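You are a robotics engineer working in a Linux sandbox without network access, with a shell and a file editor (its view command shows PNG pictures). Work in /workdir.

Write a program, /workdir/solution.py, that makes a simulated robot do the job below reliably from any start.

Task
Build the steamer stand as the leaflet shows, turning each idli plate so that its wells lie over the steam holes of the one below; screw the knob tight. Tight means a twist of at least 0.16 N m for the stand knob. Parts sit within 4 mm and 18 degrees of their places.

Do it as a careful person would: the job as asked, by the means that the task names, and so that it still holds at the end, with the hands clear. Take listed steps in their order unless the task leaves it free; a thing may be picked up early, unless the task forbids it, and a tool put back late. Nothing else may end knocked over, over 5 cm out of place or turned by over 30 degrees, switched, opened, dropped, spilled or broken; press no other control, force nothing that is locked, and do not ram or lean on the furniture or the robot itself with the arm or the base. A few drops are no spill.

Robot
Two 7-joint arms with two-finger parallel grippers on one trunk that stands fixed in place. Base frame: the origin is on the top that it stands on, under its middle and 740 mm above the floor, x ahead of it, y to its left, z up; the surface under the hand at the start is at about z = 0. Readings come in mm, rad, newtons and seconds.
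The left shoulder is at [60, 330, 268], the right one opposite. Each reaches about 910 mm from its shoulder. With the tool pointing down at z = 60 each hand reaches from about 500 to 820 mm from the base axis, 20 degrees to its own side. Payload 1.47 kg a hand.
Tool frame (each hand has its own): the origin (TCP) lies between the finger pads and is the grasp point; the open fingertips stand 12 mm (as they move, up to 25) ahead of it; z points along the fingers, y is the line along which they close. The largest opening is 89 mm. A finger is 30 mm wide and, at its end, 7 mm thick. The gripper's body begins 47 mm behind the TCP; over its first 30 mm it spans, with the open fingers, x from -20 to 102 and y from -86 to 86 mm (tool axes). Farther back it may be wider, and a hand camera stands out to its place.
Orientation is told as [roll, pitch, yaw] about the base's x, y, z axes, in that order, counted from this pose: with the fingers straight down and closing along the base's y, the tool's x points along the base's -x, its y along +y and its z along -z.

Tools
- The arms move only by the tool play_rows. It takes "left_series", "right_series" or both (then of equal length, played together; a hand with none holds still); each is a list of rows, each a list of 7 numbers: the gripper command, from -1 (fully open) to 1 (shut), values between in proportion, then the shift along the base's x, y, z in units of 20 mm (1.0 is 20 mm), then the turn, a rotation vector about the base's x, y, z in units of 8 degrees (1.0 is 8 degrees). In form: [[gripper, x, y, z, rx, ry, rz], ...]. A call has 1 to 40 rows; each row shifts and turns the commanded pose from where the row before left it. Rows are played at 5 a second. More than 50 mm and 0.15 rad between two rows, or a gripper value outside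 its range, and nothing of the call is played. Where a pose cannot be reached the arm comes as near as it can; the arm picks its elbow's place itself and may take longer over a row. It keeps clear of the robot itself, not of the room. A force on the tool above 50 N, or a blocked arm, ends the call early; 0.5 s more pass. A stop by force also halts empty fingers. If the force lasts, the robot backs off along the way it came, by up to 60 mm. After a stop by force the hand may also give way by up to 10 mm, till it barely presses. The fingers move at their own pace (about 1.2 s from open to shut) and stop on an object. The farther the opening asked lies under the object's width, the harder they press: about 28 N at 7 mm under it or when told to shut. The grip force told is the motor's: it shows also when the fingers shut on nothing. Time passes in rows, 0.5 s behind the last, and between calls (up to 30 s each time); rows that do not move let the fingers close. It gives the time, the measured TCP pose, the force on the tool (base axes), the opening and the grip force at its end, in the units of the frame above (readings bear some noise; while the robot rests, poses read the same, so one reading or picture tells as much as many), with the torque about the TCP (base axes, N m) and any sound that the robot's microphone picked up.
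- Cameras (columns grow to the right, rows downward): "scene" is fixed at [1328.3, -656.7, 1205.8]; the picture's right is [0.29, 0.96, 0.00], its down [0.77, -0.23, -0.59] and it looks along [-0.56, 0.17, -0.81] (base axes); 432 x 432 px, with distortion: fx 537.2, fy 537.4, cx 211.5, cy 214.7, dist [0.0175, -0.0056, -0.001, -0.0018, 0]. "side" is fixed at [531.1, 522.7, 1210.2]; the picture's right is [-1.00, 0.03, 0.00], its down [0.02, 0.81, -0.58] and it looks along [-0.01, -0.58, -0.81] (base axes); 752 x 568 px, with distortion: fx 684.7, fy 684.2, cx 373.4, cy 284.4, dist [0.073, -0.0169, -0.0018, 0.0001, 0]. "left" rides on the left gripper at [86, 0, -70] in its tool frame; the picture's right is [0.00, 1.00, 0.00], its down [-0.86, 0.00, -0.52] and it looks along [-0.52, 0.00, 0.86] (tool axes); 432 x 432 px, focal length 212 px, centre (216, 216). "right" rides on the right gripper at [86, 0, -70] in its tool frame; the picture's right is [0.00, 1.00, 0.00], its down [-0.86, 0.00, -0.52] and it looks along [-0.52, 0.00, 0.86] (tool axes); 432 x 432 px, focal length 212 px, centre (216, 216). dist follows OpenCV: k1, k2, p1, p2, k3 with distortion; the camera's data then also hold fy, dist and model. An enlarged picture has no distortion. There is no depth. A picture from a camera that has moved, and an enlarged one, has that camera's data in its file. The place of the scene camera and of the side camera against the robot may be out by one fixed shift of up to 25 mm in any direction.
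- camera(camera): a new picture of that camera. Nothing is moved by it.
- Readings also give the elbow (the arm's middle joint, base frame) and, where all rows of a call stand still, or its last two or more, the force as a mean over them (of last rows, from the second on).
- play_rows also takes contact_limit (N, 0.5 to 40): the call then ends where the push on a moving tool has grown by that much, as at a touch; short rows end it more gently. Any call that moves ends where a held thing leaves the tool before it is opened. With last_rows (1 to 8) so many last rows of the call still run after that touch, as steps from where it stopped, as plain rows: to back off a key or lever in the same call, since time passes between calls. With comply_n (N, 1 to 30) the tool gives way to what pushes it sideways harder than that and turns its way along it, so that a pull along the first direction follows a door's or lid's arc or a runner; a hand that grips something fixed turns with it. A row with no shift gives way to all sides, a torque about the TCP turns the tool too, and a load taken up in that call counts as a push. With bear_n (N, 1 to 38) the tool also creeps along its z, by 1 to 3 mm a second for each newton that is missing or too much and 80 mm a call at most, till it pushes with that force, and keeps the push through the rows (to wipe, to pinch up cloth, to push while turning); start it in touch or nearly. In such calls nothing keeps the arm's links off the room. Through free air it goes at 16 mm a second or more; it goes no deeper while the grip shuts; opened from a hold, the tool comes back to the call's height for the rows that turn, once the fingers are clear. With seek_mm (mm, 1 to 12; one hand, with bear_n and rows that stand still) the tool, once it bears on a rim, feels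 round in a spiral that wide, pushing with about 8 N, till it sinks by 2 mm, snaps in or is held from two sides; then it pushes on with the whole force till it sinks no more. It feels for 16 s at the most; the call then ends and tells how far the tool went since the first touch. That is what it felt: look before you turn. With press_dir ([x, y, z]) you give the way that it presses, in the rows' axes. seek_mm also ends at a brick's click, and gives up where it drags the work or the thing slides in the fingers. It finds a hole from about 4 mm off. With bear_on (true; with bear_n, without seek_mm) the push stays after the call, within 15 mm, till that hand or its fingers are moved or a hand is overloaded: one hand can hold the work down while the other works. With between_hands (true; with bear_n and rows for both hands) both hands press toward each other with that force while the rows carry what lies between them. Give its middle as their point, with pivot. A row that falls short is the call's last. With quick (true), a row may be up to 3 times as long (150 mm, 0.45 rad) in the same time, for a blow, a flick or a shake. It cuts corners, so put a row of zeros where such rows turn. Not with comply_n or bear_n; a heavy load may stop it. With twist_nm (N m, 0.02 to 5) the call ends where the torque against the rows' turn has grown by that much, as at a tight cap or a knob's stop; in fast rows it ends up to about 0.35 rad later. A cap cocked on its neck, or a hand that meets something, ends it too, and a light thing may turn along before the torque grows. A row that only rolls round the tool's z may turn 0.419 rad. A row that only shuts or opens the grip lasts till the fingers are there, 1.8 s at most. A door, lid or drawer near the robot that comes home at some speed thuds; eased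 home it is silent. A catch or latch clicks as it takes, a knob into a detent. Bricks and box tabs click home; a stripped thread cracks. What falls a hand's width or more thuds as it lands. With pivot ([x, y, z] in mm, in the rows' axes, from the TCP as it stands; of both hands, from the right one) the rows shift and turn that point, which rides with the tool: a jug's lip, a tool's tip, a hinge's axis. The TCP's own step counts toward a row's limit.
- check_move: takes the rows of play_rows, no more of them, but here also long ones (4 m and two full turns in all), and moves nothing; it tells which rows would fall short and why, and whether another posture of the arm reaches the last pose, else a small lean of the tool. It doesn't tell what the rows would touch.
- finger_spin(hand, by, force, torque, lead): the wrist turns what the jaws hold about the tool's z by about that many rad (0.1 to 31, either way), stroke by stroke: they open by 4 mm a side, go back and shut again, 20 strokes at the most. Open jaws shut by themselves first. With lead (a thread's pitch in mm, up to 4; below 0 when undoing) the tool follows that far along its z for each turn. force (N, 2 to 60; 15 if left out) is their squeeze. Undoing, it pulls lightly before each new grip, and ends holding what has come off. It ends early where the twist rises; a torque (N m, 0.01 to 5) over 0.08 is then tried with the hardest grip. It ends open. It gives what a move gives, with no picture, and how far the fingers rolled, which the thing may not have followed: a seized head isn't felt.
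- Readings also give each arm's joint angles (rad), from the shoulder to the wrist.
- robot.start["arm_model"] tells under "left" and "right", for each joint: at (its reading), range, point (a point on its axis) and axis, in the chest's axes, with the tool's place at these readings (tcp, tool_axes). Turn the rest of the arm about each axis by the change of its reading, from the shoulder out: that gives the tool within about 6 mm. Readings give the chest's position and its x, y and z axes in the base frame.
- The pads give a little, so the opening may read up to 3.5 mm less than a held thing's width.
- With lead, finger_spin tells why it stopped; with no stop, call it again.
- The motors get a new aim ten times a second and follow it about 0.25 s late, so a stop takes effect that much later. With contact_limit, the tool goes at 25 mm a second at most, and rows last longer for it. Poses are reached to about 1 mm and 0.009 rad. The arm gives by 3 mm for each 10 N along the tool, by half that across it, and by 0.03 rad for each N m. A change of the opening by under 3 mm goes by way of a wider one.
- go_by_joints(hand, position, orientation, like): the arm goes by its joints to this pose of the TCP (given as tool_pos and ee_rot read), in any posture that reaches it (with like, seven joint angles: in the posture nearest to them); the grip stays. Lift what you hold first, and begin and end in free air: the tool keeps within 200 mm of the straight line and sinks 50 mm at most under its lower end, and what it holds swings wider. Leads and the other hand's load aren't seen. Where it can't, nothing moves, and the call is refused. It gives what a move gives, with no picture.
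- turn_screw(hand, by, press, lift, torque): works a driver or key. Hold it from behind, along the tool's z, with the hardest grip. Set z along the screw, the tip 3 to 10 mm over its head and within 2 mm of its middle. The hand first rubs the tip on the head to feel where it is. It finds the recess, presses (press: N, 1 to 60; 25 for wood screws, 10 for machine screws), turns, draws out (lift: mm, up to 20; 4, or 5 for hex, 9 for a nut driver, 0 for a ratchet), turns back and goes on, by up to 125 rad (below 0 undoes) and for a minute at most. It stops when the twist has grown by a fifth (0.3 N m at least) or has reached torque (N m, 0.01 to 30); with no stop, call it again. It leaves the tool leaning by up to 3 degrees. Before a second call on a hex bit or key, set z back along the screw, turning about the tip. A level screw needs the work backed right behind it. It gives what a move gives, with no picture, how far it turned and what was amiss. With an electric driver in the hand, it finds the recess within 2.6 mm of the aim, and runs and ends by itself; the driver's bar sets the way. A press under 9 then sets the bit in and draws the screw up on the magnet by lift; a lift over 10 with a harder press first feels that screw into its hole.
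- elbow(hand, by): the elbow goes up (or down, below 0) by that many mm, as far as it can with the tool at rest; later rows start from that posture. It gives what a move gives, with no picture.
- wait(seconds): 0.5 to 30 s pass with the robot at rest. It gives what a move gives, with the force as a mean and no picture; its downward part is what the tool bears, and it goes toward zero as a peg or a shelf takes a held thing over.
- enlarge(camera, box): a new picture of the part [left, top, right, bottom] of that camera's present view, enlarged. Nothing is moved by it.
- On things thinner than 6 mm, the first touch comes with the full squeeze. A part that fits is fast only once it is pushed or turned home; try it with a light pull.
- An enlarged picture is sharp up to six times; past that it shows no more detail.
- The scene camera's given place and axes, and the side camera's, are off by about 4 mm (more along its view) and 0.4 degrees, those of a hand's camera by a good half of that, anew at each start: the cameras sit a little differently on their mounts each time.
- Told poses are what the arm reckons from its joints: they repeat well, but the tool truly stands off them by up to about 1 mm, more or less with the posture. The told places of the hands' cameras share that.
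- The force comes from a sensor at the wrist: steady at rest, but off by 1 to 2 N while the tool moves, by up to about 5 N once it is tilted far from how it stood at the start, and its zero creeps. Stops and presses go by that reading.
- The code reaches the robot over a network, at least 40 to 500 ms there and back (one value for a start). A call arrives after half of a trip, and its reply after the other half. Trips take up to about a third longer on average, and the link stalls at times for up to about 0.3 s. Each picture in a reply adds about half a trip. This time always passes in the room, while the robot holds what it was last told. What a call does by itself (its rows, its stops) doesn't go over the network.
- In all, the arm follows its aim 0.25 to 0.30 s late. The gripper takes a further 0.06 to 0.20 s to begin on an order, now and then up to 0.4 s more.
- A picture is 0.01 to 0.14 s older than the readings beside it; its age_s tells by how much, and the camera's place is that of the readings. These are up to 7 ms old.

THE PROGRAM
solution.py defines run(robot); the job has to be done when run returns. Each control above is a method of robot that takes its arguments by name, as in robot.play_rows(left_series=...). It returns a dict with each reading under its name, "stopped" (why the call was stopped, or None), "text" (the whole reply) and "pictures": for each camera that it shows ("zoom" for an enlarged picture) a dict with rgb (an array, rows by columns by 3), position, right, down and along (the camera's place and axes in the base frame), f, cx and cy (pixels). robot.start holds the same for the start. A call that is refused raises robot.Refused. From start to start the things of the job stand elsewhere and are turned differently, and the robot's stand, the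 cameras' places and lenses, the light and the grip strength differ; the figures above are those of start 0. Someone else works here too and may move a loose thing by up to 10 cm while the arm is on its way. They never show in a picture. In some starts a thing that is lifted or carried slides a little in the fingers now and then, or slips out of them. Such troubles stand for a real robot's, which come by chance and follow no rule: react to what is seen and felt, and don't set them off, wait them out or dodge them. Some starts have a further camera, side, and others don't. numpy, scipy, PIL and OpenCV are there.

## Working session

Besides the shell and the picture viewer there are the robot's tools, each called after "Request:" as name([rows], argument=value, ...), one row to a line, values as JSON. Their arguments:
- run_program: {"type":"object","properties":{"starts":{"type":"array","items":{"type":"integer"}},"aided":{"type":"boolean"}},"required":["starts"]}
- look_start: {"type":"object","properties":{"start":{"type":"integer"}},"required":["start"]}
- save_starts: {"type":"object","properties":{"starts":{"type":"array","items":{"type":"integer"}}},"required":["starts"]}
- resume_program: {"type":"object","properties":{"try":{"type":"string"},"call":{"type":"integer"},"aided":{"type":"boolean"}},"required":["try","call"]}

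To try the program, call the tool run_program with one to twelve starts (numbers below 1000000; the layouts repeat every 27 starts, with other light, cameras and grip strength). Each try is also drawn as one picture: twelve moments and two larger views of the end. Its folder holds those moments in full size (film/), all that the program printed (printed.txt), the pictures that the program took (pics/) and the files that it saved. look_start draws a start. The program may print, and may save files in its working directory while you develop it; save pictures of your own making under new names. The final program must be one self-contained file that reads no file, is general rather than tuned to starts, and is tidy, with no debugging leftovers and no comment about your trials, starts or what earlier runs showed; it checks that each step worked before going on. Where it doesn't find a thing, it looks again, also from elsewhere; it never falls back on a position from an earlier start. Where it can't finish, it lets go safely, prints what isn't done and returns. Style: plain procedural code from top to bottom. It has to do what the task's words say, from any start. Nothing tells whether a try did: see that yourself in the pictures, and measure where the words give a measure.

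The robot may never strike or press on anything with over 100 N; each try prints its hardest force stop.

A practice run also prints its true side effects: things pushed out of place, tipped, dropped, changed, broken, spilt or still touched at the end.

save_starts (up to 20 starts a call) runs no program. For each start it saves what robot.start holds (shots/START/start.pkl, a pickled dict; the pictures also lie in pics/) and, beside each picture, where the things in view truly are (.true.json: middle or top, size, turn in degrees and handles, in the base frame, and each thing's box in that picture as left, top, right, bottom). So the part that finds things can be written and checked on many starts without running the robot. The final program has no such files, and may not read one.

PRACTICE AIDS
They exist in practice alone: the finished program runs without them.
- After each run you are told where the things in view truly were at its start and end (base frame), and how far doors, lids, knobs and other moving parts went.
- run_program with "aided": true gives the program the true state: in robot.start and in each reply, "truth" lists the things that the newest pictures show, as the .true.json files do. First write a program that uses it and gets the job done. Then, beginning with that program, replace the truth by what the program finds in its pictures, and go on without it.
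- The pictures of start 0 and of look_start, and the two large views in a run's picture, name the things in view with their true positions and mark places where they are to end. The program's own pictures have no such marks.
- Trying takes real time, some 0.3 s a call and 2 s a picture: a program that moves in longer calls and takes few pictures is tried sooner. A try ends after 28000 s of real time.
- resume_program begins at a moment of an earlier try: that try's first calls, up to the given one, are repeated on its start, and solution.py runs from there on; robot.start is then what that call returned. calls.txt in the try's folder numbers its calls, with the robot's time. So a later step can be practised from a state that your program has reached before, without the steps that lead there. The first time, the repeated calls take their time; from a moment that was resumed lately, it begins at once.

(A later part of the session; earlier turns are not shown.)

```bash
cd /workdir; cat dev/p0.py dev/p1.py
```

```text
"""Builds the steamer stand with the right arm, guided by its hand camera.

Lengths are in mm. A pose is a pair of a position and a rotation matrix in the base frame.
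A thing is a dict with its kind and its pose ("pos", "rot"). The origin of a part is the lower
mouth of its hole, and its z runs up along that hole.
"""
from functools import lru_cache

import cv2
import numpy as np
from scipy.ndimage import map_coordinates, maximum_filter
from scipy.optimize import least_squares
from scipy.spatial.transform import Rotation

X, Y, Z = np.eye(3)


# ---------------------------------------------------------------- geometry

def unit(vectors):
    return vectors / np.maximum(np.linalg.norm(vectors, axis=-1, keepdims=True), 1e-9)


def turned(rotvec):
    return Rotation.from_rotvec(rotvec).as_matrix()


def about(axis, degrees):
    return turned(axis * np.radians(degrees))


def rotvec_of(rot):
    return Rotation.from_matrix(rot).as_rotvec()


def swing(source, target):
    """The shortest turn from one direction to another, as a rotation vector."""
    normal = np.cross(source, target)
    return unit(normal) * np.arctan2(np.linalg.norm(normal), source @ target)


def heading(vector):
    return np.degrees(np.arctan2(vector[1], vector[0]))


def wrapped(degrees, period=360):
    return (degrees + period / 2) % period - period / 2


def apart(a, b):
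    """The distance between two points, seen from above."""
    return np.linalg.norm((a - b)[..., :2], axis=-1)


def circle(radius, z, count, x=0.0, y=0.0, lobes=0.0):
    angles = np.arange(count) * 2 * np.pi / count
    radii = radius + lobes * np.cos(8 * angles)
    return np.column_stack([x + radii * np.cos(angles), y + radii * np.sin(angles), np.full(count, float(z))])


def polyline(corners, step):
    corners = np.array(corners, float)
    return np.vstack([np.linspace(a, b, int(np.linalg.norm(b - a) / step), endpoint=False)
                      for a, b in zip(corners, corners[1:])])


def thing_at(kind, pos, rot=np.eye(3)):
    return {"kind": kind, "pos": np.array(pos, float), "rot": rot}


def to_tool(pose, thing):
    return {**thing, "pos": (thing["pos"] - pose[0]) @ pose[1], "rot": pose[1].T @ thing["rot"]}


def from_tool(pose, thing):
    return {**thing, "pos": pose[1] @ thing["pos"] + pose[0], "rot": pose[1] @ thing["rot"]}


def pose_that_puts(held, pos, rot):
    """The pose of the tool at which a thing, given in the tool's frame, stands so."""
    tool = rot @ held["rot"].T
    return pos - tool @ held["pos"], tool


# ---------------------------------------------------------------- what the things look like

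def edge(points, face=1, wall=None, bead=0.0):
    """Rows of point, tangent, wall normal, face side and bead radius for a closed edge.

    The edge shows where its face (1 up, -1 down) or its wall faces the camera. wall is the rise
    of that wall's normal in degrees, 0 being outward. A bead's outline lies beside its middle line.
    """
    tangents = unit(np.roll(points, -1, 0) - np.roll(points, 1, 0))
    normals = np.zeros_like(points)
    if wall is not None:
        normals = np.cross(tangents, Z) * np.cos(np.radians(wall)) + Z * np.sin(np.radians(wall))
    return np.column_stack([points, tangents, normals, np.tile([face, bead], (len(points), 1))])


def rim_edges(radius, z, count):
    return [edge(circle(radius, z, count), bead=side) for side in (0.7, -0.7)]


def spacer_edges(length):
    return [edge(circle(8.8, length, 32), 1, 0), edge(circle(5.35, length, 24), 1),
            edge(circle(8.8, 0, 32), -1, 0), edge(circle(5.35, 0, 24), -1)]


def idli_edges():
    steam_holes = [hole for angle in (60, 180, 300)
                   for hole in np.vstack([49 * X, circle(8.6, 0, 6, x=49)]) @ about(Z, angle).T]
    return [edge(circle(4.5, 1.3, 24)), *rim_edges(70.2, 9.5, 30),
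            *(edge(circle(WELL_RADIUS, 1.3, 30, x, y)) for x, y, _ in WELLS),
            *(edge(circle(2.35, 1.3, 5, x, y)) for x, y, _ in steam_holes)]


WELLS, WELL_RADIUS = circle(38.55, 0, 3), 25.8
BOARD_HALF, BOARD_TOP = 162.5, 12.0
BOARD_RIM = polyline([(x * BOARD_HALF, y * BOARD_HALF, BOARD_TOP)
                      for x, y in ((1, 1), (-1, 1), (-1, -1), (1, -1), (1, 1))], 5)
ROD_TOP = 214.0
EDGES = {kind: np.vstack(edges) for kind, edges in {
    "board": [edge(BOARD_RIM[::2], 0, 168), edge(BOARD_RIM[::2] * [1, 1, 0], 0, 0)],
    "leaflet": [edge(polyline([(-30, -210, 60), (0, -210, 2), (0, 210, 2), (-30, 210, 60)], 6))[1:-1]],
    "rim": [edge(circle(69.1, 0, 60))],
    "foot": [edge(circle(60.8, 3.5, 60))],
    "stand": [edge(circle(60.8, 3.5, 60)), edge(circle(13.1, 13, 16))],
    "tip": [edge(circle(3, ROD_TOP, 32), 1, 0), edge(circle(3.9, ROD_TOP - 1.6, 16), 0, 60)],
    "pan": [*rim_edges(69, 21.2, 60), edge(circle(64.5, 3.1, 60), 0, 165), edge(circle(12.3, 3.1, 20), 0, 12),
            edge(circle(8.4, 22, 24)), edge(circle(4.5, 22, 24))],
    "idli": idli_edges(),
    "long": spacer_edges(26),
    "short": spacer_edges(14),
    "knob": [edge(circle(15.6, 25.5, 48, lobes=0.65), 1, 0), edge(circle(16.6, 11.5, 48, lobes=0.85), -1, -30),
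             edge(circle(9.4, 0, 32), -1, -40)],
}.items()}
# Round walls, whose outline depends on the viewpoint: radius, lower end, upper end, points a side.
WALLS = {"stand": [(4, 25, 205, 20)], "tip": [(4, 180, 194, 6), (3.95, 197, 211, 8)], "long": [(9, 2, 24, 12)],
         "short": [(9, 2, 12, 8)], "knob": [(16, 12, 23, 10), (9.5, 1, 7, 6)]}


def outline(thing, eye):
    """The points and tangents of the edges of a thing that show from the eye."""
    eye = (eye - thing["pos"]) @ thing["rot"]
    rows = EDGES[thing["kind"]]
    sight = unit(eye - rows[:, :3])
    facing = (sight[:, 2] * rows[:, 9] > 0.1) | (np.sum(sight * rows[:, 6:9], 1) > 0.1)
    points = [(rows[:, :3] + unit(np.cross(rows[:, 3:6], sight)) * rows[:, 10:])[facing]]
    tangents = [rows[facing, 3:6]]
    for radius, low, high, count in WALLS.get(thing["kind"], []):
        if (high - low) * np.hypot(*unit(eye)[:2]) > 0.55 * radius:
            for side in (radius, -radius):
                points.append(unit(np.cross(Z, eye)) * side + np.outer(np.linspace(low, high, count), Z))
                tangents.append(np.tile(Z, (count, 1)))
    return np.vstack(points) @ thing["rot"].T + thing["pos"], np.vstack(tangents) @ thing["rot"].T


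# ---------------------------------------------------------------- finding things in pictures

def project(view, points):
    local = (points - view["eye"]) @ view["axes"]
    return view["f"] * local[..., :2] / np.maximum(local[..., 2:], 1.0) + view["centre"]


def sight_line(view, pixel):
    return unit(view["axes"] @ np.append((pixel - view["centre"]) / view["f"], 1))


def point_at_height(view, pixel, z):
    ray = sight_line(view, pixel)
    return view["eye"] + ray * (z - view["eye"][2]) / ray[2]


def crossing(views, points):
    """The place nearest to the lines from each view's eye through its point."""
    across = [np.eye(3) - np.outer(*[unit(point - view["eye"])] * 2) for view, point in zip(views, points)]
    return np.linalg.solve(sum(across), sum(matrix @ point for matrix, point in zip(across, points)))


def is_shown(view, pixels):
    return map_coordinates(view["clear"], np.atleast_2d(pixels).T[::-1], order=0) > 0


def drawn_outline(view, thing):
    """The outline's points that the view shows, with their pixels and the edge normals there."""
    points, tangents = outline(thing, view["eye"])
    pixels = project(view, points)
    along = unit(project(view, points + 0.1 * tangents) - pixels)
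    shown = is_shown(view, pixels)
    return points[shown], pixels[shown], (along[:, ::-1] * [1, -1])[shown], len(points)


def from_above(view, half=420, scale=1.5):
    """The same view as a camera at that place would see it looking straight down."""
    size = int(2 * half / scale)
    level = {"eye": view["eye"], "axes": np.diag([1.0, -1.0, -1.0]), "f": view["eye"][2] / scale,
             "centre": np.full(2, size / 2)}
    lens = [np.array([[v["f"], 0, v["centre"][0]], [0, v["f"], v["centre"][1]], [0, 0, 1]]) @ v["axes"].T
            for v in (level, view)]
    warp = lens[0] @ np.linalg.inv(lens[1])
    level["rgb"] = cv2.warpPerspective(view["rgb"], warp, (size, size), borderMode=cv2.BORDER_REPLICATE)
    level["clear"] = cv2.warpPerspective(view["clear"], warp, (size, size), flags=cv2.INTER_NEAREST)
    return level


def edge_field(view, tint=None):
    """Edge directions as complex numbers, near 1 in size on a clear edge.

    With a tint, they point to where that mix of colours grows. Without, their angle is doubled,
    so that it does not matter which side of an edge is the brighter.
    """
    smooth = cv2.GaussianBlur(view["rgb"], (0, 0), 1.5)
    slope = (cv2.Sobel(smooth, -1, 1, 0) + 1j * cv2.Sobel(smooth, -1, 0, 1)) / 8
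    field, faint = (np.mean(slope ** 2, 2), 3.0) if tint is None else (slope @ np.float32(tint), 2.0)
    return field / (np.abs(field) + faint) * view["clear"]


def match_map(view, field, thing, reach, power=2):
    """How well the thing's outline lies on edges, for each shift of up to reach pixels."""
    points, tangents = outline(thing, view["eye"])
    pixels = project(view, points)
    along = unit(project(view, points + 0.1 * tangents) - pixels)
    weights = ((along[:, 1] + 1j * along[:, 0]) ** power).astype(np.complex64)
    size = 2 * reach + 1
    total = np.zeros((size, size), np.float32)
    for (u, v), weight in zip(np.rint(pixels).astype(int) - reach, weights):
        patch = field[max(v, 0):max(v + size, 0), max(u, 0):max(u + size, 0)]
        top, left = max(-v, 0), max(-u, 0)
        total[top:top + patch.shape[0], left:left + patch.shape[1]] += (patch * weight).real
    return total / len(points)


def shifted(view, thing, shift):
    """The thing moved so that it shifts by so many pixels in the view: level, unless seen from the side."""
    sight = outline(thing, view["eye"])[0].mean(0) - view["eye"]
    ray = sight_line(view, project(view, view["eye"] + sight) + shift)
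    normal = Z if abs(unit(sight)[2]) > 0.45 else sight
    return {**thing, "pos": thing["pos"] + ray * (sight @ normal) / (ray @ normal) - sight}


def peaks(scores, least, spacing):
    """The pixels of the local maxima of a map, best first."""
    rows, columns = np.nonzero((scores == maximum_filter(scores, spacing)) & (scores > least))
    return np.column_stack([columns, rows])[np.argsort(-scores[rows, columns])]


def matches(view, field, guesses, reach, power=2):
    """The guesses, each shifted by up to reach mm to where it matches best, the best of them first."""
    found = []
    for guess in guesses:
        depth = (outline(guess, view["eye"])[0].mean(0) - view["eye"]) @ view["axes"][:, 2]
        pixels = int(reach * view["f"] / max(depth, 60))
        _, score, _, at = cv2.minMaxLoc(match_map(view, field, guess, pixels, power))
        found.append({**shifted(view, guess, np.array(at) - pixels), "score": score})
    return sorted(found, key=lambda thing: -thing["score"])


def best(things):
    return max(things, key=lambda thing: thing["score"])


def edge_offsets(view, pixels, normals, reach):
    """How far along each normal the nearest clear edge lies, and how clear it is (0 to 1)."""
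    steps = np.arange(-reach - 1, reach + 1.1, 0.5)
    at = (pixels[:, None] + normals[:, None] * steps[:, None]).astype(np.float32)
    aside = (normals[:, None, ::-1] * [1, -1]).astype(np.float32)
    smooth = cv2.GaussianBlur(view["rgb"], (0, 0), 0.8)
    profile = np.mean([cv2.remap(smooth, at + aside * k, None, cv2.INTER_LINEAR, borderMode=cv2.BORDER_REPLICATE)
                       for k in (-1, 0, 1)], 0)
    slope = np.sqrt(np.mean((profile[:, 2:] - profile[:, :-2]) ** 2, 2))
    before, here, after, steps = slope[:, :-2], slope[:, 1:-1], slope[:, 2:], steps[2:-2]
    merit = np.sqrt(here) * ((here >= before) & (here > after)) * np.exp(-(steps / reach) ** 2)
    peak = np.arange(len(pixels)), merit.argmax(1)
    bend = np.minimum(before[peak] - 2 * here[peak] + after[peak], -1e-6)
    offsets = steps[peak[1]] + np.clip(0.25 * (before[peak] - after[peak]) / bend, -0.25, 0.25)
    return offsets, (merit[peak] > 0) * here[peak] ** 2 / (here[peak] ** 2 + 6)


def fitted(views, guess, slack, axes=np.eye(3)):
    """The pose near the guess at which the thing's outline lies on the edges in all the views.

    slack tells how far off the guess may be along (mm) and about (degrees) the given axes.
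    The result's score is the share of the outline that was found.
    """
    thing = dict(guess)
    slack = np.concatenate([slack[:3], np.radians(slack[3:])]) + 1e-6
    change = np.zeros(6)
    for reach in (8, 6, 4, 3, 2, 2):
        slopes, offsets, clarity, expected = [], [], [], 0
        for view in views:
            points, pixels, normals, count = drawn_outline(view, thing)
            expected += count
            if len(points):
                motions = [*axes.T, *(np.cross(axis, points - thing["pos"]) for axis in axes.T)]
                slopes.append(np.column_stack([np.sum((project(view, points + 1e-3 * motion) - pixels) * normals, 1)
                                               for motion in motions]) * 1e3)
                found = edge_offsets(view, pixels, normals, reach)
                offsets.append(found[0])
                clarity.append(found[1])
        if not slopes:
            return {**guess, "score": 0.0}
        slopes, offsets, clarity = np.vstack(slopes), np.concatenate(offsets), np.concatenate(clarity)
        step = np.zeros(6)
        for _ in range(5):
            weights = 0.2 * clarity / (1 + ((offsets - slopes @ step) / (0.3 * reach)) ** 2) ** 2
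            step = np.linalg.solve((slopes.T * weights) @ slopes + np.diag(slack ** -2),
                                   (slopes.T * weights) @ offsets - change / slack ** 2)
        change += step
        thing["pos"] = thing["pos"] + axes @ step[:3]
        thing["rot"] = turned(axes @ step[3:]) @ thing["rot"]
    on_edge = clarity * np.exp(-((offsets - slopes @ step) / 1.2) ** 2)
    thing["score"] = on_edge.sum() / max(len(on_edge), 0.4 * expected)
    return thing
```

```bash
cd /workdir; cat dev/p2.py
```

```text
# ---------------------------------------------------------------- the arm and the room it needs

DOWN = np.diag([-1.0, 1.0, -1.0])
CAMERA_POS = np.array([85.7, 0.0, -69.9])
CAMERA_AXES = about(Y, -31.15) @ about(Z, 90)
ALONG, OUTWARD = unit(X - Y), unit(X + Y)  # along the table, and away from the wall behind it
ELBOW_ROOM = 140  # how far the elbow may go from the shoulder toward that wall
CRUISE = 320  # a height of the tool that clears everything on the table


def hand_rot(yaw, lean=0.0):
    """The tool pointing down; a lean above 0 raises the camera's side."""
    return about(Z, yaw) @ DOWN @ about(Y, lean)


def arm_of(start):
    model, chest, axes = start["arm_model"]["right"], start["chest position"], np.array(start["chest axes"])
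    arm = {"at": np.array(model["at"]), "limits": np.array(model["range"]) + [0.1, -0.1],
           "points": model["point"] @ axes + chest, "axes": unit(model["axis"] @ axes),
           "tcp": model["tcp"] @ axes + chest, "tool": (model["tool_axes"] @ axes).T,
           "twists": np.zeros((7, 4, 4))}
    arm["limits"][3, 0] = 0.75  # short of a straight elbow
    for twist, point, axis in zip(arm["twists"], arm["points"], arm["axes"]):
        twist[:3] = np.column_stack([np.cross(np.eye(3), axis), np.cross(point, axis)])
    return arm


def arm_at(arm, joints):
    """The tool's pose and the joints' points and axes at these joint angles."""
    angles = (joints - arm["at"])[:, None, None]
    frames = np.eye(4) + np.sin(angles) * arm["twists"] + (1 - np.cos(angles)) * arm["twists"] @ arm["twists"]
    for i in range(1, 7):
        frames[i] = frames[i - 1] @ frames[i]
    rots, shifts = frames[:, :3, :3], frames[:, :3, 3]
    return (rots[6] @ arm["tcp"] + shifts[6], rots[6] @ arm["tool"],
            np.einsum("nij,nj->ni", rots, arm["points"]) + shifts, np.einsum("nij,nj->ni", rots, arm["axes"]))


def joints_for(arm, joints, pose, moving=np.ones(7)):
    """The joint angles near these that give the pose by the moving joints, or None."""
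    for _ in range(20):
        pos, rot, points, axes = arm_at(arm, joints)
        error = np.concatenate([(pose[0] - pos) / 1000, 0.3 * rotvec_of(pose[1] @ rot.T)])
        if error @ error < 1e-7:
            return joints
        jacobian = np.vstack([np.cross(axes, pos - points).T / 1000, 0.3 * axes.T]) * moving
        step = jacobian.T @ np.linalg.solve(jacobian @ jacobian.T + 1e-5 * np.eye(6), error)
        joints = joints + step * min(1, 0.5 / abs(step).max())
    return None


def in_range(arm, joints):
    return joints is not None and np.all((arm["limits"][:, 0] < joints) & (joints < arm["limits"][:, 1]))


def posture(job, pose, swivel=0.0):
    """The joint angles for a pose with the elbow up and the upper arm turned by swivel, or None."""
    bearing = heading(pose[0] - 247 * pose[1][:, 2] - job["shoulder"])
    roll = np.radians(wrapped(bearing - heading(turned(swing(pose[1][:, 2], -Z)) @ pose[1][:, 0])))
    joints = joints_for(job["arm"], np.array([np.radians(bearing) - swivel, 0.2, swivel, 1.7, 0, 1.24, roll]),
                        pose, np.arange(7) != 2)
    if joints is not None:
        joints[6] = wrapped(joints[6], 2 * np.pi)
    return joints if in_range(job["arm"], joints) else None


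def fingertips(opening):
    """How far the fingertips stand ahead of the TCP."""
    return np.sqrt(55 ** 2 - (opening / 2 - 9) ** 2) - 30


def gripper_boxes(opening):
    """The hand as boxes in the tool frame, each a lower and an upper corner; the four pad boxes come first."""
    tip, gap = fingertips(opening), opening / 2
    boxes = []
    for half, thick, back, front in ((15.5, 8, tip - 15, tip), (15.5, 13, tip - 37, tip - 15),
                                     (18, 42, -100, tip - 37)):
        boxes += [[(-half, gap, back), (half, gap + thick, front)], [(-half, -gap - thick, back), (half, -gap, front)]]
    return np.array(boxes + [[(-20, -55, -77), (37, 55, -44)], [(-38, -58, -150), (38, 58, -77)],
                             [(-58, -30, -120), (-34, 30, -80)], [(37, -20, -77), (102, 20, -62)],
                             [(37, -20, -140), (111, 20, -77)], [(-46, -80, -295), (46, 46, -150)]])


def box_corners(boxes):
    return np.stack([boxes[:, list(pick), [0, 1, 2]] for pick in np.ndindex(2, 2, 2)], 1)


def box_distance(boxes, points):
    if not len(points):
        return np.inf
    outside = np.maximum(np.maximum(boxes[:, :1] - points, points - boxes[:, 1:]), 0)
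    return np.sqrt(np.einsum("bpi,bpi->bp", outside, outside).min())


def post(radius, low, high, count, step):
    return np.vstack([circle(radius, z, count) for z in np.linspace(low, high, int((high - low) / step) + 2)])


def dished(points):
    """Points of a plate's deck, sunk where its wells are."""
    off_centre = np.min([apart(points, well) for well in WELLS], 0) / WELL_RADIUS
    return points - np.outer(13.3 * np.clip(1 - off_centre ** 2, 0, 1), Z)


DECK = np.vstack([circle(radius, 0, count) for radius, count in ((61, 36), (50, 30), (38.5, 24), (26, 15), (14, 9))])
# Points on the skin of each kind of thing.
SKINS = {
    "board": BOARD_RIM,
    "leaflet": np.array([(3 - 138 * up - back * 60 * (1 - up), y, 267 * up)
                         for up in np.linspace(0, 1, 18) for y in np.linspace(-215, 215, 24)
                         for back in ((0, 1) if abs(y) > 210 else (0,))]),
    "stand": np.vstack([circle(62, 5, 48), circle(40, 9, 16), circle(15, 15, 8), post(4, 15, ROD_TOP, 4, 8)]),
    "pan": np.vstack([circle(70, 22, 72), circle(66, 0, 48), DECK + 3 * Z, post(9, 10, 22, 8, 20)]),
    "idli": np.vstack([circle(71, 11, 72), circle(69, 0, 48), dished(DECK + 1.3 * Z)]),
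    "long": post(9, 0, 26, 12, 20),
    "short": post(9, 0, 14, 12, 20),
    "knob": np.vstack([post(17, 11, 26, 20, 20), circle(9, 0, 12)]),
}


def skin(thing):
    return SKINS[thing["kind"]] @ thing["rot"].T + thing["pos"]


def floor_height(boards, points, margin=0.0):
    """The height of what lies under the points: a board or the table."""
    heights = np.zeros(np.shape(points)[:-1])
    for board in boards:
        local = (points - board["pos"]) @ board["rot"]
        heights = np.where(abs(local[..., :2]).max(-1) < BOARD_HALF + margin, BOARD_TOP, heights)
    return heights


def obstacles(job, but=None):
    """Points on everything that the arm has to keep clear of."""
    foot = job["shoulder"] * [1, 1, 0]
    things = job["boards"] + job["leaflets"] + job["stack"] + [t for t in job["loose"] if t is not but]
    return np.vstack([post(50, 0, 600, 16, 30), post(50, 15, 170, 16, 25) + foot, circle(66, 15, 32) + foot,
                      *map(skin, things)])


def hand_clearance(job, points, pose, boxes):
    """How far the hand is from the points; below 0 if it reaches into the table or a board."""
    corners = box_corners(boxes).reshape(-1, 3) @ pose[1].T + pose[0]
    if np.any(corners[:, 2] < floor_height(job["boards"], corners) + 1):
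        return -1.0
    local = (points - pose[0]) @ pose[1]
    return box_distance(boxes, local[np.all((local > boxes.min((0, 1)) - 40) & (local < boxes.max((0, 1)) + 40), 1)])


def arm_clearance(job, points, joints, boxes):
    """How far the arm is from the points and the wall, and the hand from the shoulder."""
    pos, rot, at, axes = arm_at(job["arm"], joints)
    if (at[0] - at[3]) @ OUTWARD > ELBOW_ROOM:
        return -1.0
    kink = at[4] - 342 * axes[4]
    bulges = at[0] + 70 * axes[1], kink - 65 * axes[3], at[4] - 62 * axes[5]
    links = [(at[0], at[2], 55), (bulges[0], bulges[0] + 130 * axes[2], 55), (at[3] - 65 * axes[3], at[3], 55),
             (kink, at[4], 46), (bulges[1], bulges[1] + 130 * axes[4], 48),
             (bulges[2], bulges[2] - 130 * axes[4], 45), (at[4], pos - 247 * rot[:, 2], 46)]
    tall = points[(points[:, 2] > 60) & (apart(points, at[0]) > 70)]
    gaps = [box_distance(boxes, (at[0] + np.outer([-60, 0], Z) - pos) @ rot) - 65,
            box_distance(boxes, (bulges[0] - pos)[None] @ rot) - 55]
    for a, b, radius in links:
        share = np.clip((tall - a) @ (b - a) / ((b - a) @ (b - a)), 0, 1)
        gaps += [np.linalg.norm(tall - a - np.outer(share, b - a), axis=1).min() - radius,
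                 min(a[2], b[2]) - radius - 45]
    return min(gaps)


def straight(start, goal, step=25.0):
    """The poses along a straight way, one for each row."""
    shift, turn = goal[0] - start[0], rotvec_of(goal[1] @ start[1].T)
    count = int(max(np.linalg.norm(shift) / step, np.linalg.norm(turn) / 0.12)) + 1
    return [(start[0] + shift * k / count, turned(turn * k / count) @ start[1]) for k in range(1, count + 1)]


def is_clear(job, joints, pose, points, boxes, margin):
    return hand_clearance(job, points, pose, boxes) >= margin and arm_clearance(job, points, joints, boxes) >= 10


def can_follow(job, joints, poses, points, boxes, margin):
    """Whether rows through these poses are within reach and clear of the points."""
    for pose in poses:
        before, joints = joints, joints_for(job["arm"], joints, pose)
        if not (in_range(job["arm"], joints) and abs(joints - before).max() < 0.5 and
                is_clear(job, joints, pose, points, boxes, margin)):
            return False
    return True


def hand_boxes(job):
    """The boxes of the hand as it is now, with some round what it holds."""
    boxes = gripper_boxes(job["opening"])
    if job["held"] is None:
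        return boxes
    points = skin(job["held"])
    slices = np.array_split(points[np.argsort(points[:, 1])], len(points) // 30 + 1)
    return np.vstack([boxes, [[part.min(0), part.max(0)] for part in slices]])


def within_ring(job, pos, inner, outer):
    """The nearest place whose distance from the shoulder, seen from above, lies between the two."""
    distance = apart(pos, job["shoulder"])
    return pos + unit((pos - job["shoulder"]) * [1, 1, 0]) * (np.clip(distance, inner, outer) - distance)


def short_legs(job, start, stop):
    """The stop, with more stops before it if the swing there is wide, so that the arm keeps to the checked path."""
    first, midway, last = (arm_at(job["arm"], joints)[0] for joints in np.linspace(start, stop[1], 3))
    bulge = np.linalg.norm(midway - (first + last) / 2)
    count = int(max(np.sqrt(bulge / 45), abs(stop[1] - start)[4] / 0.6)) + 1
    between = np.linspace(start, stop[1], count + 1)[1:-1]
    return [*((arm_at(job["arm"], joints)[:2], joints) for joints in between), stop]


def way_to(job, goal, joints):
    """The stops (a pose and its joint angles) of a free way to the goal, straight in the joints, or None."""
    points, boxes = obstacles(job), hand_boxes(job)
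    if not is_clear(job, joints, goal, points, boxes, 6):
        return None
    margin = np.clip(min(hand_clearance(job, points, pose, boxes) for pose in (job["pose"], goal)) * 0.6, 2, 25)

    def above(pose, height, inner=380):
        pose = within_ring(job, np.append(pose[0][:2], max(pose[0][2], height)), inner, 570), pose[1]
        if posture(job, pose) is None:
            pose = pose[0], turned(swing(pose[1][:, 2], -Z)) @ pose[1]
        return pose, posture(job, pose)

    def is_free(a, b):
        count = int((abs(b - a) / [0.05, 0.05, 0.05, 0.06, 0.1, 0.1, 0.2]).max()) + 2
        return all(is_clear(job, angles, arm_at(job["arm"], angles)[:2], points, boxes, margin)
                   for angles in np.linspace(a, b, count + 1)[1:-1])

    up, over, high_up, high_over = (above(pose, z) for z in (CRUISE, CRUISE + 80) for pose in (job["pose"], goal))
    sheer = [above(job["pose"], z, 260) for z in np.arange(job["pose"][0][2], CRUISE, 70) + 70]
    for stops in ([], [up], [over], [up, over], [high_up], [high_over], [high_up, high_over],
                  sheer, sheer + [high_over]):
        track = [job["joints"], *(stop[1] for stop in stops), joints]
        if all(angles is not None for angles in track) and all(map(is_free, track, track[1:])):
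            return [leg for start, stop in zip(track, [*stops, (goal, joints)]) for leg in short_legs(job, start, stop)]
    return None


def way_down(job, hover, poses, points, boxes, margin):
    """A way to the hovering pose, in a posture from which rows can go on through the poses, or None."""
    for swivel in (0.0, 0.7, -0.7):
        joints = posture(job, hover, swivel)
        if joints is not None and can_follow(job, joints, poses, points, boxes, margin):
            way = way_to(job, hover, joints)
            if way:
                return way
    return None


# ---------------------------------------------------------------- moving and looking

def note(job, reply):
    """Keeps the readings of a reply."""
    job["pose"] = (reply["right_tool_pos"] + job["bias"],
                   Rotation.from_euler("xyz", reply["right_ee_rot"]).as_matrix() @ DOWN)
    job["joints"] = np.array(reply["right_joint angles"], float)
    job["opening"] = float(reply["right_opening"])
    return reply


def row(grip, shift=(0, 0, 0), turn=(0, 0, 0)):
    return [float(value) for value in (grip, *np.divide(shift, 20), *np.degrees(turn) / 8)]


def play(job, poses, **options):
    """Moves the hand through the poses, lets it settle and tells whether it got to the last."""
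    poses = poses + poses[-1:]
    for first in range(0, len(poses), 40):
        part = [job["pose"], *poses[first:first + 40]]
        rows = [row(job["grip"], b[0] - a[0], rotvec_of(b[1] @ a[1].T)) for a, b in zip(part, part[1:])]
        reply = note(job, job["robot"].play_rows(right_series=rows, **options))
        pos, rot = job["pose"]
        if reply["stopped"] or np.linalg.norm(pos - part[-1][0]) > 6 or np.linalg.norm(rot - part[-1][1]) > 0.05:
            return False
    return True


def shift_by(job, shift, step=25.0, **options):
    return play(job, straight(job["pose"], (job["pose"][0] + shift, job["pose"][1]), step), **options)


def lower_to(job, pose, step, limit):
    """Goes gently to a pose and tells how far above it the hand ended."""
    play(job, straight(job["pose"], pose, step), contact_limit=limit)
    return job["pose"][0][2] - pose[0][2]


def rise(job, lift=0):
    """Takes the hand straight up by so much, and further till it is clear of everything."""
    points, boxes, (pos, rot) = obstacles(job), hand_boxes(job), job["pose"]
    while lift < 250 and hand_clearance(job, points, (pos + lift * Z, rot), boxes) < 20:
        lift += 10
    return lift == 0 or shift_by(job, lift * Z, 15)


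def go(job, way):
    """Moves the arm along a way, in shorter legs where one is refused, and tells whether it got to its end."""
    for (pos, rot), joints in way:
        try:
            reply = job["robot"].go_by_joints(hand="right", position=pos.tolist(), like=joints.tolist(),
                                              orientation=Rotation.from_matrix(rot @ DOWN).as_euler("xyz").tolist())
            arrived = not note(job, reply)["stopped"] and np.linalg.norm(job["pose"][0] - pos) < 6
        except job["robot"].Refused:
            halfway = (job["joints"] + joints) / 2
            arrived = (abs(joints - halfway).max() > 0.2 and
                       go(job, [(arm_at(job["arm"], halfway)[:2], halfway), ((pos, rot), joints)]))
        if not arrived:
            return False
    return True


def travel(job, goal):
    way = way_down(job, goal, [], None, None, 0)
    return way is not None and go(job, way)


def set_opening(job, width):
    job["grip"] = float(np.clip(1 - width / 44.5, -1, 1))
    note(job, job["robot"].play_rows(right_series=[row(job["grip"])]))


def camera_at(job, pose):
    """Where the hand's camera is and looks at this pose, with what is known of its mounting error."""
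    axes = pose[1] @ CAMERA_AXES
    return {"eye": pose[0] + pose[1] @ CAMERA_POS + axes @ job["mount"][:3], "axes": axes @ turned(job["mount"][3:]),
            "f": job["lens"]["f"], "centre": np.array([job["lens"]["cx"], job["lens"]["cy"]]) - 0.5, "pose": pose}


def covered(view, things, margin):
    """A mask of where these things lie in a view."""
    mask = np.zeros_like(view["clear"])
    for thing in things:
        points = skin(thing)
        for part in (points[:72], points[72:]) if thing["kind"] == "stand" else (points,):
            cv2.fillConvexPoly(mask, cv2.convexHull(np.int32(project(view, part))), 1)
    return maximum_filter(mask, 2 * margin + 1) > 0


def view_of(job, picture):
    """A picture of the hand's camera, with its true place and a mask of what the hand does not hide."""
    rot = Rotation.from_matrix(np.column_stack([picture["right"], picture["down"], picture["along"]])
                               @ CAMERA_AXES.T).as_matrix()
    pos = picture["position"] - rot @ CAMERA_POS
    view = {**camera_at(job, (pos, rot)), "f": picture["f"], "centre": np.array([picture["cx"], picture["cy"]]) - 0.5,
            "rgb": np.float32(picture["rgb"] * job["gains"]), "clear": np.zeros(picture["rgb"].shape[:2], np.uint8)}
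    view["clear"][3:-3, 3:-3] = 1
    for corners in box_corners(gripper_boxes(job["opening"])[:7]):
        corners[:, 2] = np.maximum(corners[:, 2], -75)
        cv2.fillConvexPoly(view["clear"], cv2.convexHull(np.int32(project(view, corners @ rot.T + pos))), 0)
    if job["held"] is not None:
        view["clear"][covered(view, [from_tool(view["pose"], job["held"])], 4)] = 0
    return view


def look(job, point=None, radius=None):
    """A new view: the whole picture, or enlarged to so many mm round a point."""
    if point is None:
        picture = job["robot"].camera(camera="right")["pictures"]["right"]
    else:
        camera, size = camera_at(job, job["pose"]), len(job["lens"]["rgb"])
        depth = max((point - camera["eye"]) @ camera["axes"][:, 2], 30)
        side = int(np.clip(2 * radius * camera["f"] * np.linalg.norm(point - camera["eye"]) / depth ** 2,
                           size / 6, size))
        left, top = (int(value) for value in np.clip(project(camera, point) - side / 2, 0, size - side))
        picture = job["robot"].enlarge(camera="right", box=[left, top, left + side, top + side])["pictures"]["zoom"]
    view = view_of(job, picture)
    # A picture tells the pose more finely than the readings do, and shows by how much they are off.
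    job["bias"] += 0.15 * (view["pose"][0] - job["pose"][0])
    job["pose"] = view["pose"]
    return view


def pose_for_eye(eye, rot):
    return eye - rot @ CAMERA_POS, rot
```

```bash
cd /workdir; cat dev/p3.py
```

```text
# ---------------------------------------------------------------- finding the things on the table

ORDER = ["stand", "pan", "short", "pan"] + ["long", "idli"] * 4 + ["short", "knob"]  # as on the leaflet
NAMES = {"pan": "dhokla pan", "idli": "idli plate", "long": "long spacer", "short": "short spacer", "knob": "knob"}
DISCS, SPACERS = ("pan", "idli"), ("long", "short")
LENGTH = {"stand": 14.0, "pan": 22.0, "idli": 2.35, "long": 26.0, "short": 14.0, "knob": 26.0}  # from seat to seat
RADIUS = {"stand": 62.0, "pan": 70.0, "idli": 71.0, "long": 8.6, "short": 8.6, "knob": 16.3}
RIM_HEIGHT = {"pan": 21.2, "idli": 9.5}
# The ways in which a small part can rest: the tilt of its hole, and the turns in which it then looks different.
RESTING = {"long": [(0, [0]), (90, range(0, 180, 12))], "short": [(0, [0]), (90, range(0, 180, 12))],
           "knob": [(0, range(0, 45, 9)), (90, range(0, 360, 12)), (180, range(0, 45, 9))]}
TILTS = [np.eye(3)] + [about(about(Z, angle) @ X, 10) for angle in range(0, 360, 30)]
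# Places of the camera that together show the table: along it, outward and the tool's lean.
VIEWPOINTS = [(610, 170, 14), (340, 170, 12), (880, 170, 24)]
OTHER_VIEWPOINTS = [(940, 60, 28), (750, 290, 20), (720, 20, 14), (490, 90, 14), (480, 290, 14), (230, 300, 12)]


def middle(thing):
    return thing["pos"] + thing["rot"][:, 2] * LENGTH[thing["kind"]] / 2


def is_lying(thing):
    return abs(thing["rot"][2, 2]) < 0.6


def is_leaning(thing):
    return thing["kind"] in DISCS and thing["rot"][2, 2] < 0.94


def visit(job, viewpoint):
    along, outward, lean = viewpoint
    return travel(job, pose_for_eye(along * ALONG + outward * OUTWARD + 440 * Z, hand_rot(135, lean)))


def ring_places(view, kind, z):
    """The places where a wide view shows a ring of this kind at this height, clearest first."""
    level = from_above(view)
    ring, reach = thing_at(kind, [*view["eye"][:2], z]), len(level["rgb"]) // 2
    scores = match_map(level, edge_field(level), ring, reach)
    return [shifted(level, ring, pixel - reach)["pos"] for pixel in peaks(scores, 0.33, 41)]


def spot_places(job, view):
    """The places where a wide view shows something small on the table that is not yet known."""
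    level = from_above(view)
    shade = np.log(cv2.GaussianBlur(level["rgb"], (0, 0), 1) + 15)
    contrast = np.min([np.linalg.norm(shade - np.roll(shade, (round(u), round(v)), (0, 1)), axis=2)
                       for u, v, _ in circle(16, 0, 16)], 0)
    unknown = ~covered(level, job["leaflets"] + job["stack"] + job["loose"], 2) & (level["clear"] > 0)
    contrast = cv2.GaussianBlur(contrast * unknown, (0, 0), 2.5)
    ground = cv2.medianBlur(cv2.convertScaleAbs(level["rgb"], alpha=0.8), 41)
    # The table is cooler in colour than the floor round it.
    table = maximum_filter(1.03 * ground[..., 1:].mean(2) > ground[..., 0], 25) | covered(level, job["boards"], 8)
    return [point_at_height(level, pixel, 22) for pixel in peaks(contrast, 0.09, 13) if table[pixel[1], pixel[0]]]


def disc_in(view, near, reach, kinds=DISCS, slope=np.eye(3)):
    """The pan or plate that best explains the view, with the middle of its rim near a place."""
    field, found = edge_field(view), []
    for kind in kinds:
        yaws, turns = (range(0, 120, 5), (-4, 0, 4)) if kind == "idli" else ([0], [0])
        pos = near - RIM_HEIGHT[kind] * slope[:, 2]
        rough = matches(view, field, [thing_at(kind, pos, slope @ about(Z, yaw)) for yaw in yaws], reach)[0]
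        guesses = [thing_at(kind, rough["pos"] - drop * Z, tilt @ rough["rot"] @ about(Z, turn))
                   for tilt in TILTS for drop in (0, 7) for turn in turns]
        found += [fitted([view], guess, [8, 8, 6, 10, 10, 10 * (kind == "idli")])
                  for guess in matches(view, field, guesses, 12)[:4]]
    return best(found)


def is_brass(view, thing):
    glare = view["rgb"].min(2) > 215
    colours = view["rgb"][covered(view, [thing], 0) & (view["clear"] > 0) & ~glare]
    yellow = (colours[:, :2].mean(1) - colours[:, 2]) / (colours.max(1) + 40)
    return np.sum(yellow > 0.19) > 0.15 * len(colours)


def small_part_in(view, near, reach, floor, kinds=(*SPACERS, "knob")):
    """The spacer or knob, standing or lying, that best explains the view near a place."""
    field, found = edge_field(view), []
    for kind in kinds:
        for tilt, yaws in RESTING[kind]:
            rots = [about(Z, yaw) @ about(Y, tilt) @ about(Z, 22.5) for yaw in yaws]
            centre = np.append(near[:2], floor + (RADIUS[kind] if tilt == 90 else LENGTH[kind] / 2))
            guesses = [thing_at(kind, centre - rot[:, 2] * LENGTH[kind] / 2, rot) for rot in rots]
            for guess in matches(view, field, guesses, reach)[:2]:
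                thing = fitted([view], guess, [3, 3, 4, 0, 0, 8 * (len(guesses) > 1)])
                found.append({**thing, "score": thing["score"] * (is_brass(view, thing) == (kind == "short"))})
    return best(found)


def settled(job, view, thing):
    """A small part, put at the height at which it rests on the table or on a board, whichever fits better."""
    level = middle(thing)[2] - (RADIUS[thing["kind"]] if is_lying(thing) else LENGTH[thing["kind"]] / 2)
    sight, slack = middle(thing) - view["eye"], [3, 3, 0.3, 0, 0, 5 * (is_lying(thing) or thing["kind"] == "knob")]
    found = [fitted([view], {**thing, "pos": thing["pos"] + sight * (floor - level) / sight[2], "floor": floor}, slack)
             for floor in (0.0, BOARD_TOP)]
    return max(found, key=lambda t: t["score"] + 0.25 * (floor_height(job["boards"], middle(t), 4) == t["floor"]))


def balance_colours(job, views):
    """Takes the colour cast out of all later views, going by the boards, which are grey."""
    colours = [colour for view in views for colour in view["rgb"][view["clear"] * covered(view, job["boards"], 0) > 0]]
    if colours:
        grey = np.percentile(colours, 30, axis=0) + 1
        job["gains"] *= grey.mean() / grey


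def find_fixtures(job, viewpoints):
    """Finds the boards, which are darker than the table, and the leaflet, which is warmer."""
    levels = [from_above(look(job), 560, 4) for viewpoint in viewpoints if visit(job, viewpoint)]
    boards = [matches(level, edge_field(level, [-0.15] * 3),
                      [thing_at("board", level["eye"] * [1, 1, 0], about(Z, yaw)) for yaw in range(0, 90, 2)],
                      240, 1)[0] for level in levels]
    for board in sorted(boards, key=lambda thing: -thing["score"]):
        if board["score"] > 0.28 and all(apart(board["pos"], other["pos"]) > 2 * BOARD_HALF for other in job["boards"]):
            job["boards"].append(board)
    for level in levels:
        behind = level["eye"] * [1, 1, 0] - OUTWARD * ((level["eye"] - job["shoulder"]) @ OUTWARD - 150)
        leaflet = matches(level, edge_field(level, [0.8, 0, -0.5]) * ~covered(level, job["boards"], 3),
                          [thing_at("leaflet", behind, about(Z, yaw)) for yaw in range(15, 76, 2)], 220, 1)[0]
        if leaflet["score"] > 0.35:
            job["leaflets"] = [best(job["leaflets"] + [leaflet])]
    balance_colours(job, levels)


def missing_kinds(job):
    """The kinds of which fewer have been found than are still needed."""
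    found = [thing["kind"] for thing in job["stack"] + job["loose"]]
    return {kind for kind in ORDER if found.count(kind) < ORDER.count(kind)}


def is_vacant(job, place, kind):
    return all(apart(place, middle(t)) > 0.75 * (RADIUS[t["kind"]] + RADIUS[kind]) for t in job["stack"] + job["loose"])


def find_parts(job, view, extent):
    """Adds the parts that a wide view shows, each checked in an enlarged view, and gives the doubtful ones."""
    def is_new(place, kind):
        return (abs((place - view["eye"]) @ ALONG) < extent and is_shown(open_view, project(view, place))[0] and
                110 < apart(place, job["shoulder"]) < 990 and (place - job["shoulder"]) @ OUTWARD > -60 and
                is_vacant(job, place, kind))

    open_view, doubtful = {"clear": view["clear"] * ~covered(view, job["leaflets"], 0)}, []
    for place in ring_places(view, "rim", 30):
        if missing_kinds(job) & set(DISCS) and is_new(place, "pan"):
            disc = disc_in(look(job, place, 85), [*place[:2], 33], 14)
            if disc["score"] > 0.48:
                job["loose"].append(disc)
    for place in [place for place in spot_places(job, view) if is_new(place, "long")][:16]:
        if missing_kinds(job) - set(DISCS) and is_new(place, "long"):
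            close = look(job, place, 40)
            part = small_part_in(close, place, 14, BOARD_TOP / 2)
            if part["score"] > 0.47 and is_new(middle(part), part["kind"]):
                sure = part["score"] > (0.6 if is_lying(part) else 0.52)  # any corner looks a little like a lying part
                (job["loose"] if sure else doubtful).append(settled(job, close, part))
    return doubtful


def leaning_rim(job, bearing, tilt):
    """The rim of a disc that leans on this side of the stack."""
    rot = about(Z, bearing) @ about(Y, tilt)
    top = job["stack"][0]["pos"] + about(Z, bearing) @ [78, 0, 8 - 140 * rot[2, 0]]
    return thing_at("rim", top + 70 * rot[:, 0], rot)


def find_leaning(job, kinds):
    """Looks all round the stack for a disc that leans on it."""
    views, found = [], []
    for side in range(0, 360, 60):
        eye = job["stack"][0]["pos"] + about(Z, side) @ [205, 0, 410]
        if any(travel(job, pose_for_eye(eye, hand_rot(side + yaw, lean)))
               for lean in (20, 34) for yaw in (180, 150, 210)):
            views.append(view := look(job, leaning_rim(job, side, 55)["pos"], 140))
            rims = [leaning_rim(job, side + turn, tilt) for turn in range(-42, 43, 6) for tilt in range(20, 86, 5)]
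            rims = [rim for rim in rims if unit(view["eye"] - rim["pos"]) @ rim["rot"][:, 2] > 0.42]
            field = edge_field(view) * ~covered(view, job["loose"], 3)
            found += [disc_in(view, rim["pos"], 8, kinds, rim["rot"]) for rim in matches(view, field, rims, 45)[:2]]
    known = np.array([thing["pos"] for thing in job["stack"] + job["loose"] if thing["kind"] in ("stand", *DISCS)])
    found = [disc for disc in found if disc["score"] > 0.48 and apart(known, disc["pos"]).min() > 30]
    if found:
        disc = best(found)
        job["loose"].append(fitted(views, disc, [6, 6, 6, 5, 5, 5 * (disc["kind"] == "idli")], disc["rot"]))


def survey(job):
    """Finds the loose parts anew, from further viewpoints too if some are missing."""
    job["loose"], views, doubtful = [], [], []
    # After a survey that missed something, the viewpoints move, and the glare with them.
    aside = about(Z, 140 * job["failed_surveys"]) @ X * 60 * (job["failed_surveys"] > 0)
    for viewpoint in VIEWPOINTS + OTHER_VIEWPOINTS:
        if (viewpoint in VIEWPOINTS or missing_kinds(job)) and visit(job, viewpoint + aside):
            views.append(look(job))
            for name in ("boards", "leaflets"):
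                job[name] = [fitted(views, thing, [8, 8, 0, 0, 0, 3]) for thing in job[name]]
            doubtful += find_parts(job, views[-1], 180 if viewpoint == VIEWPOINTS[0] else 280)
    if discs := missing_kinds(job) & set(DISCS):
        find_leaning(job, sorted(discs))
    missing = missing_kinds(job)
    job["failed_surveys"] += bool(missing)
    for part in sorted(doubtful, key=lambda thing: -thing["score"]):
        if part["kind"] in missing and is_vacant(job, middle(part), part["kind"]):
            job["loose"].append(part)


def rod_in(view, pos, reach):
    guess = matches(view, edge_field(view), [thing_at("tip", pos)], reach)[0]
    return fitted([view], guess, [5, 5, 1, 0, 0, 0])


def put_stack(job, pos):
    """Notes that the rod, with all that is on it, runs through this place."""
    shift = (pos - job["stack"][0]["pos"]) * [1, 1, 0]
    for thing in job["stack"]:
        thing["pos"] = thing["pos"] + shift


def measure_turn(job, plate):
    """Brings the turn of a plate on the stand up to date."""
    rim = plate["pos"] + RIM_HEIGHT["idli"] * Z
    found = disc_in(look(job, rim, 85), rim, 8, ["idli"])
    if found["score"] > 0.5:
        plate["rot"] = found["rot"]


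def find_stand(job):
    """Looks for the stand by its widest ring and its rod, and tells whether it was found."""
    top = next((thing for thing in job["stack"][::-1] if thing["kind"] in DISCS), None)
    ring = ("rim", top["pos"][2] + RIM_HEIGHT[top["kind"]]) if top else ("foot", 0)
    for viewpoint in VIEWPOINTS[:1] + OTHER_VIEWPOINTS[1:] + VIEWPOINTS[1:]:
        if not visit(job, viewpoint):
            continue
        view = look(job)
        for place in [place * [1, 1, 0] for place in ring_places(view, *ring)[:6]]:
            if not is_shown(view, project(view, place + ROD_TOP * Z))[0]:
                continue
            rod = rod_in(look(job, place + ROD_TOP * Z, 30), place, 14)
            if rod["score"] > 0.55:
                job["stack"] = job["stack"] or [thing_at("stand", floor_height(job["boards"], place) * Z)]
                put_stack(job, rod["pos"])
                if top and top["kind"] == "idli":
                    measure_turn(job, top)
                return True
    return False


def calibrate(job):
    """Works out how the hand's camera sits on its mount, from views of the rod's tip from all round."""
    stand, sightings = job["stack"][0]["pos"], []
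    bearing = heading(stand - job["shoulder"])
    for yaw, lean, distance, aside in ((130, 5, 150, 0), (85, -8, 150, 30), (180, 30, 230, -60),
                                       (285, 0, 145, -20), (240, -8, 220, 70), (170, -6, 150, 0)):
        rot = hand_rot(bearing + yaw, lean)
        if travel(job, pose_for_eye(stand + ROD_TOP * Z + rot @ (aside * Y - distance * CAMERA_AXES[:, 2]), rot)):
            view = look(job, stand + ROD_TOP * Z, 28)
            rod = rod_in(view, stand, 18)
            if rod["score"] > 0.45:
                sightings.append((view, project(view, rod["pos"] + ROD_TOP * Z)))

    def misses(unknown):
        tip, gaps = stand + ROD_TOP * Z + unknown[6:], []
        for view, pixel in sightings:
            camera = {**camera_at({**job, "mount": unknown[:6]}, view["pose"]),
                      "f": view["f"], "centre": view["centre"]}
            gaps += list((project(camera, tip) - pixel) * np.linalg.norm(tip - camera["eye"]) / view["f"])
        return np.concatenate([gaps, 0.4 * unknown / [3, 3, 3, 0.004, 0.004, 0.004, 50, 50, 0.5]])

    if len(sightings) < 4:
        return False
    result = least_squares(misses, np.zeros(9))
    if abs(result.fun[:-9]).max() > 1.2:
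        return False
    job["mount"] = result.x[:6]
    job["stack"][0]["pos"] = stand + result.x[6:]
    return True
```

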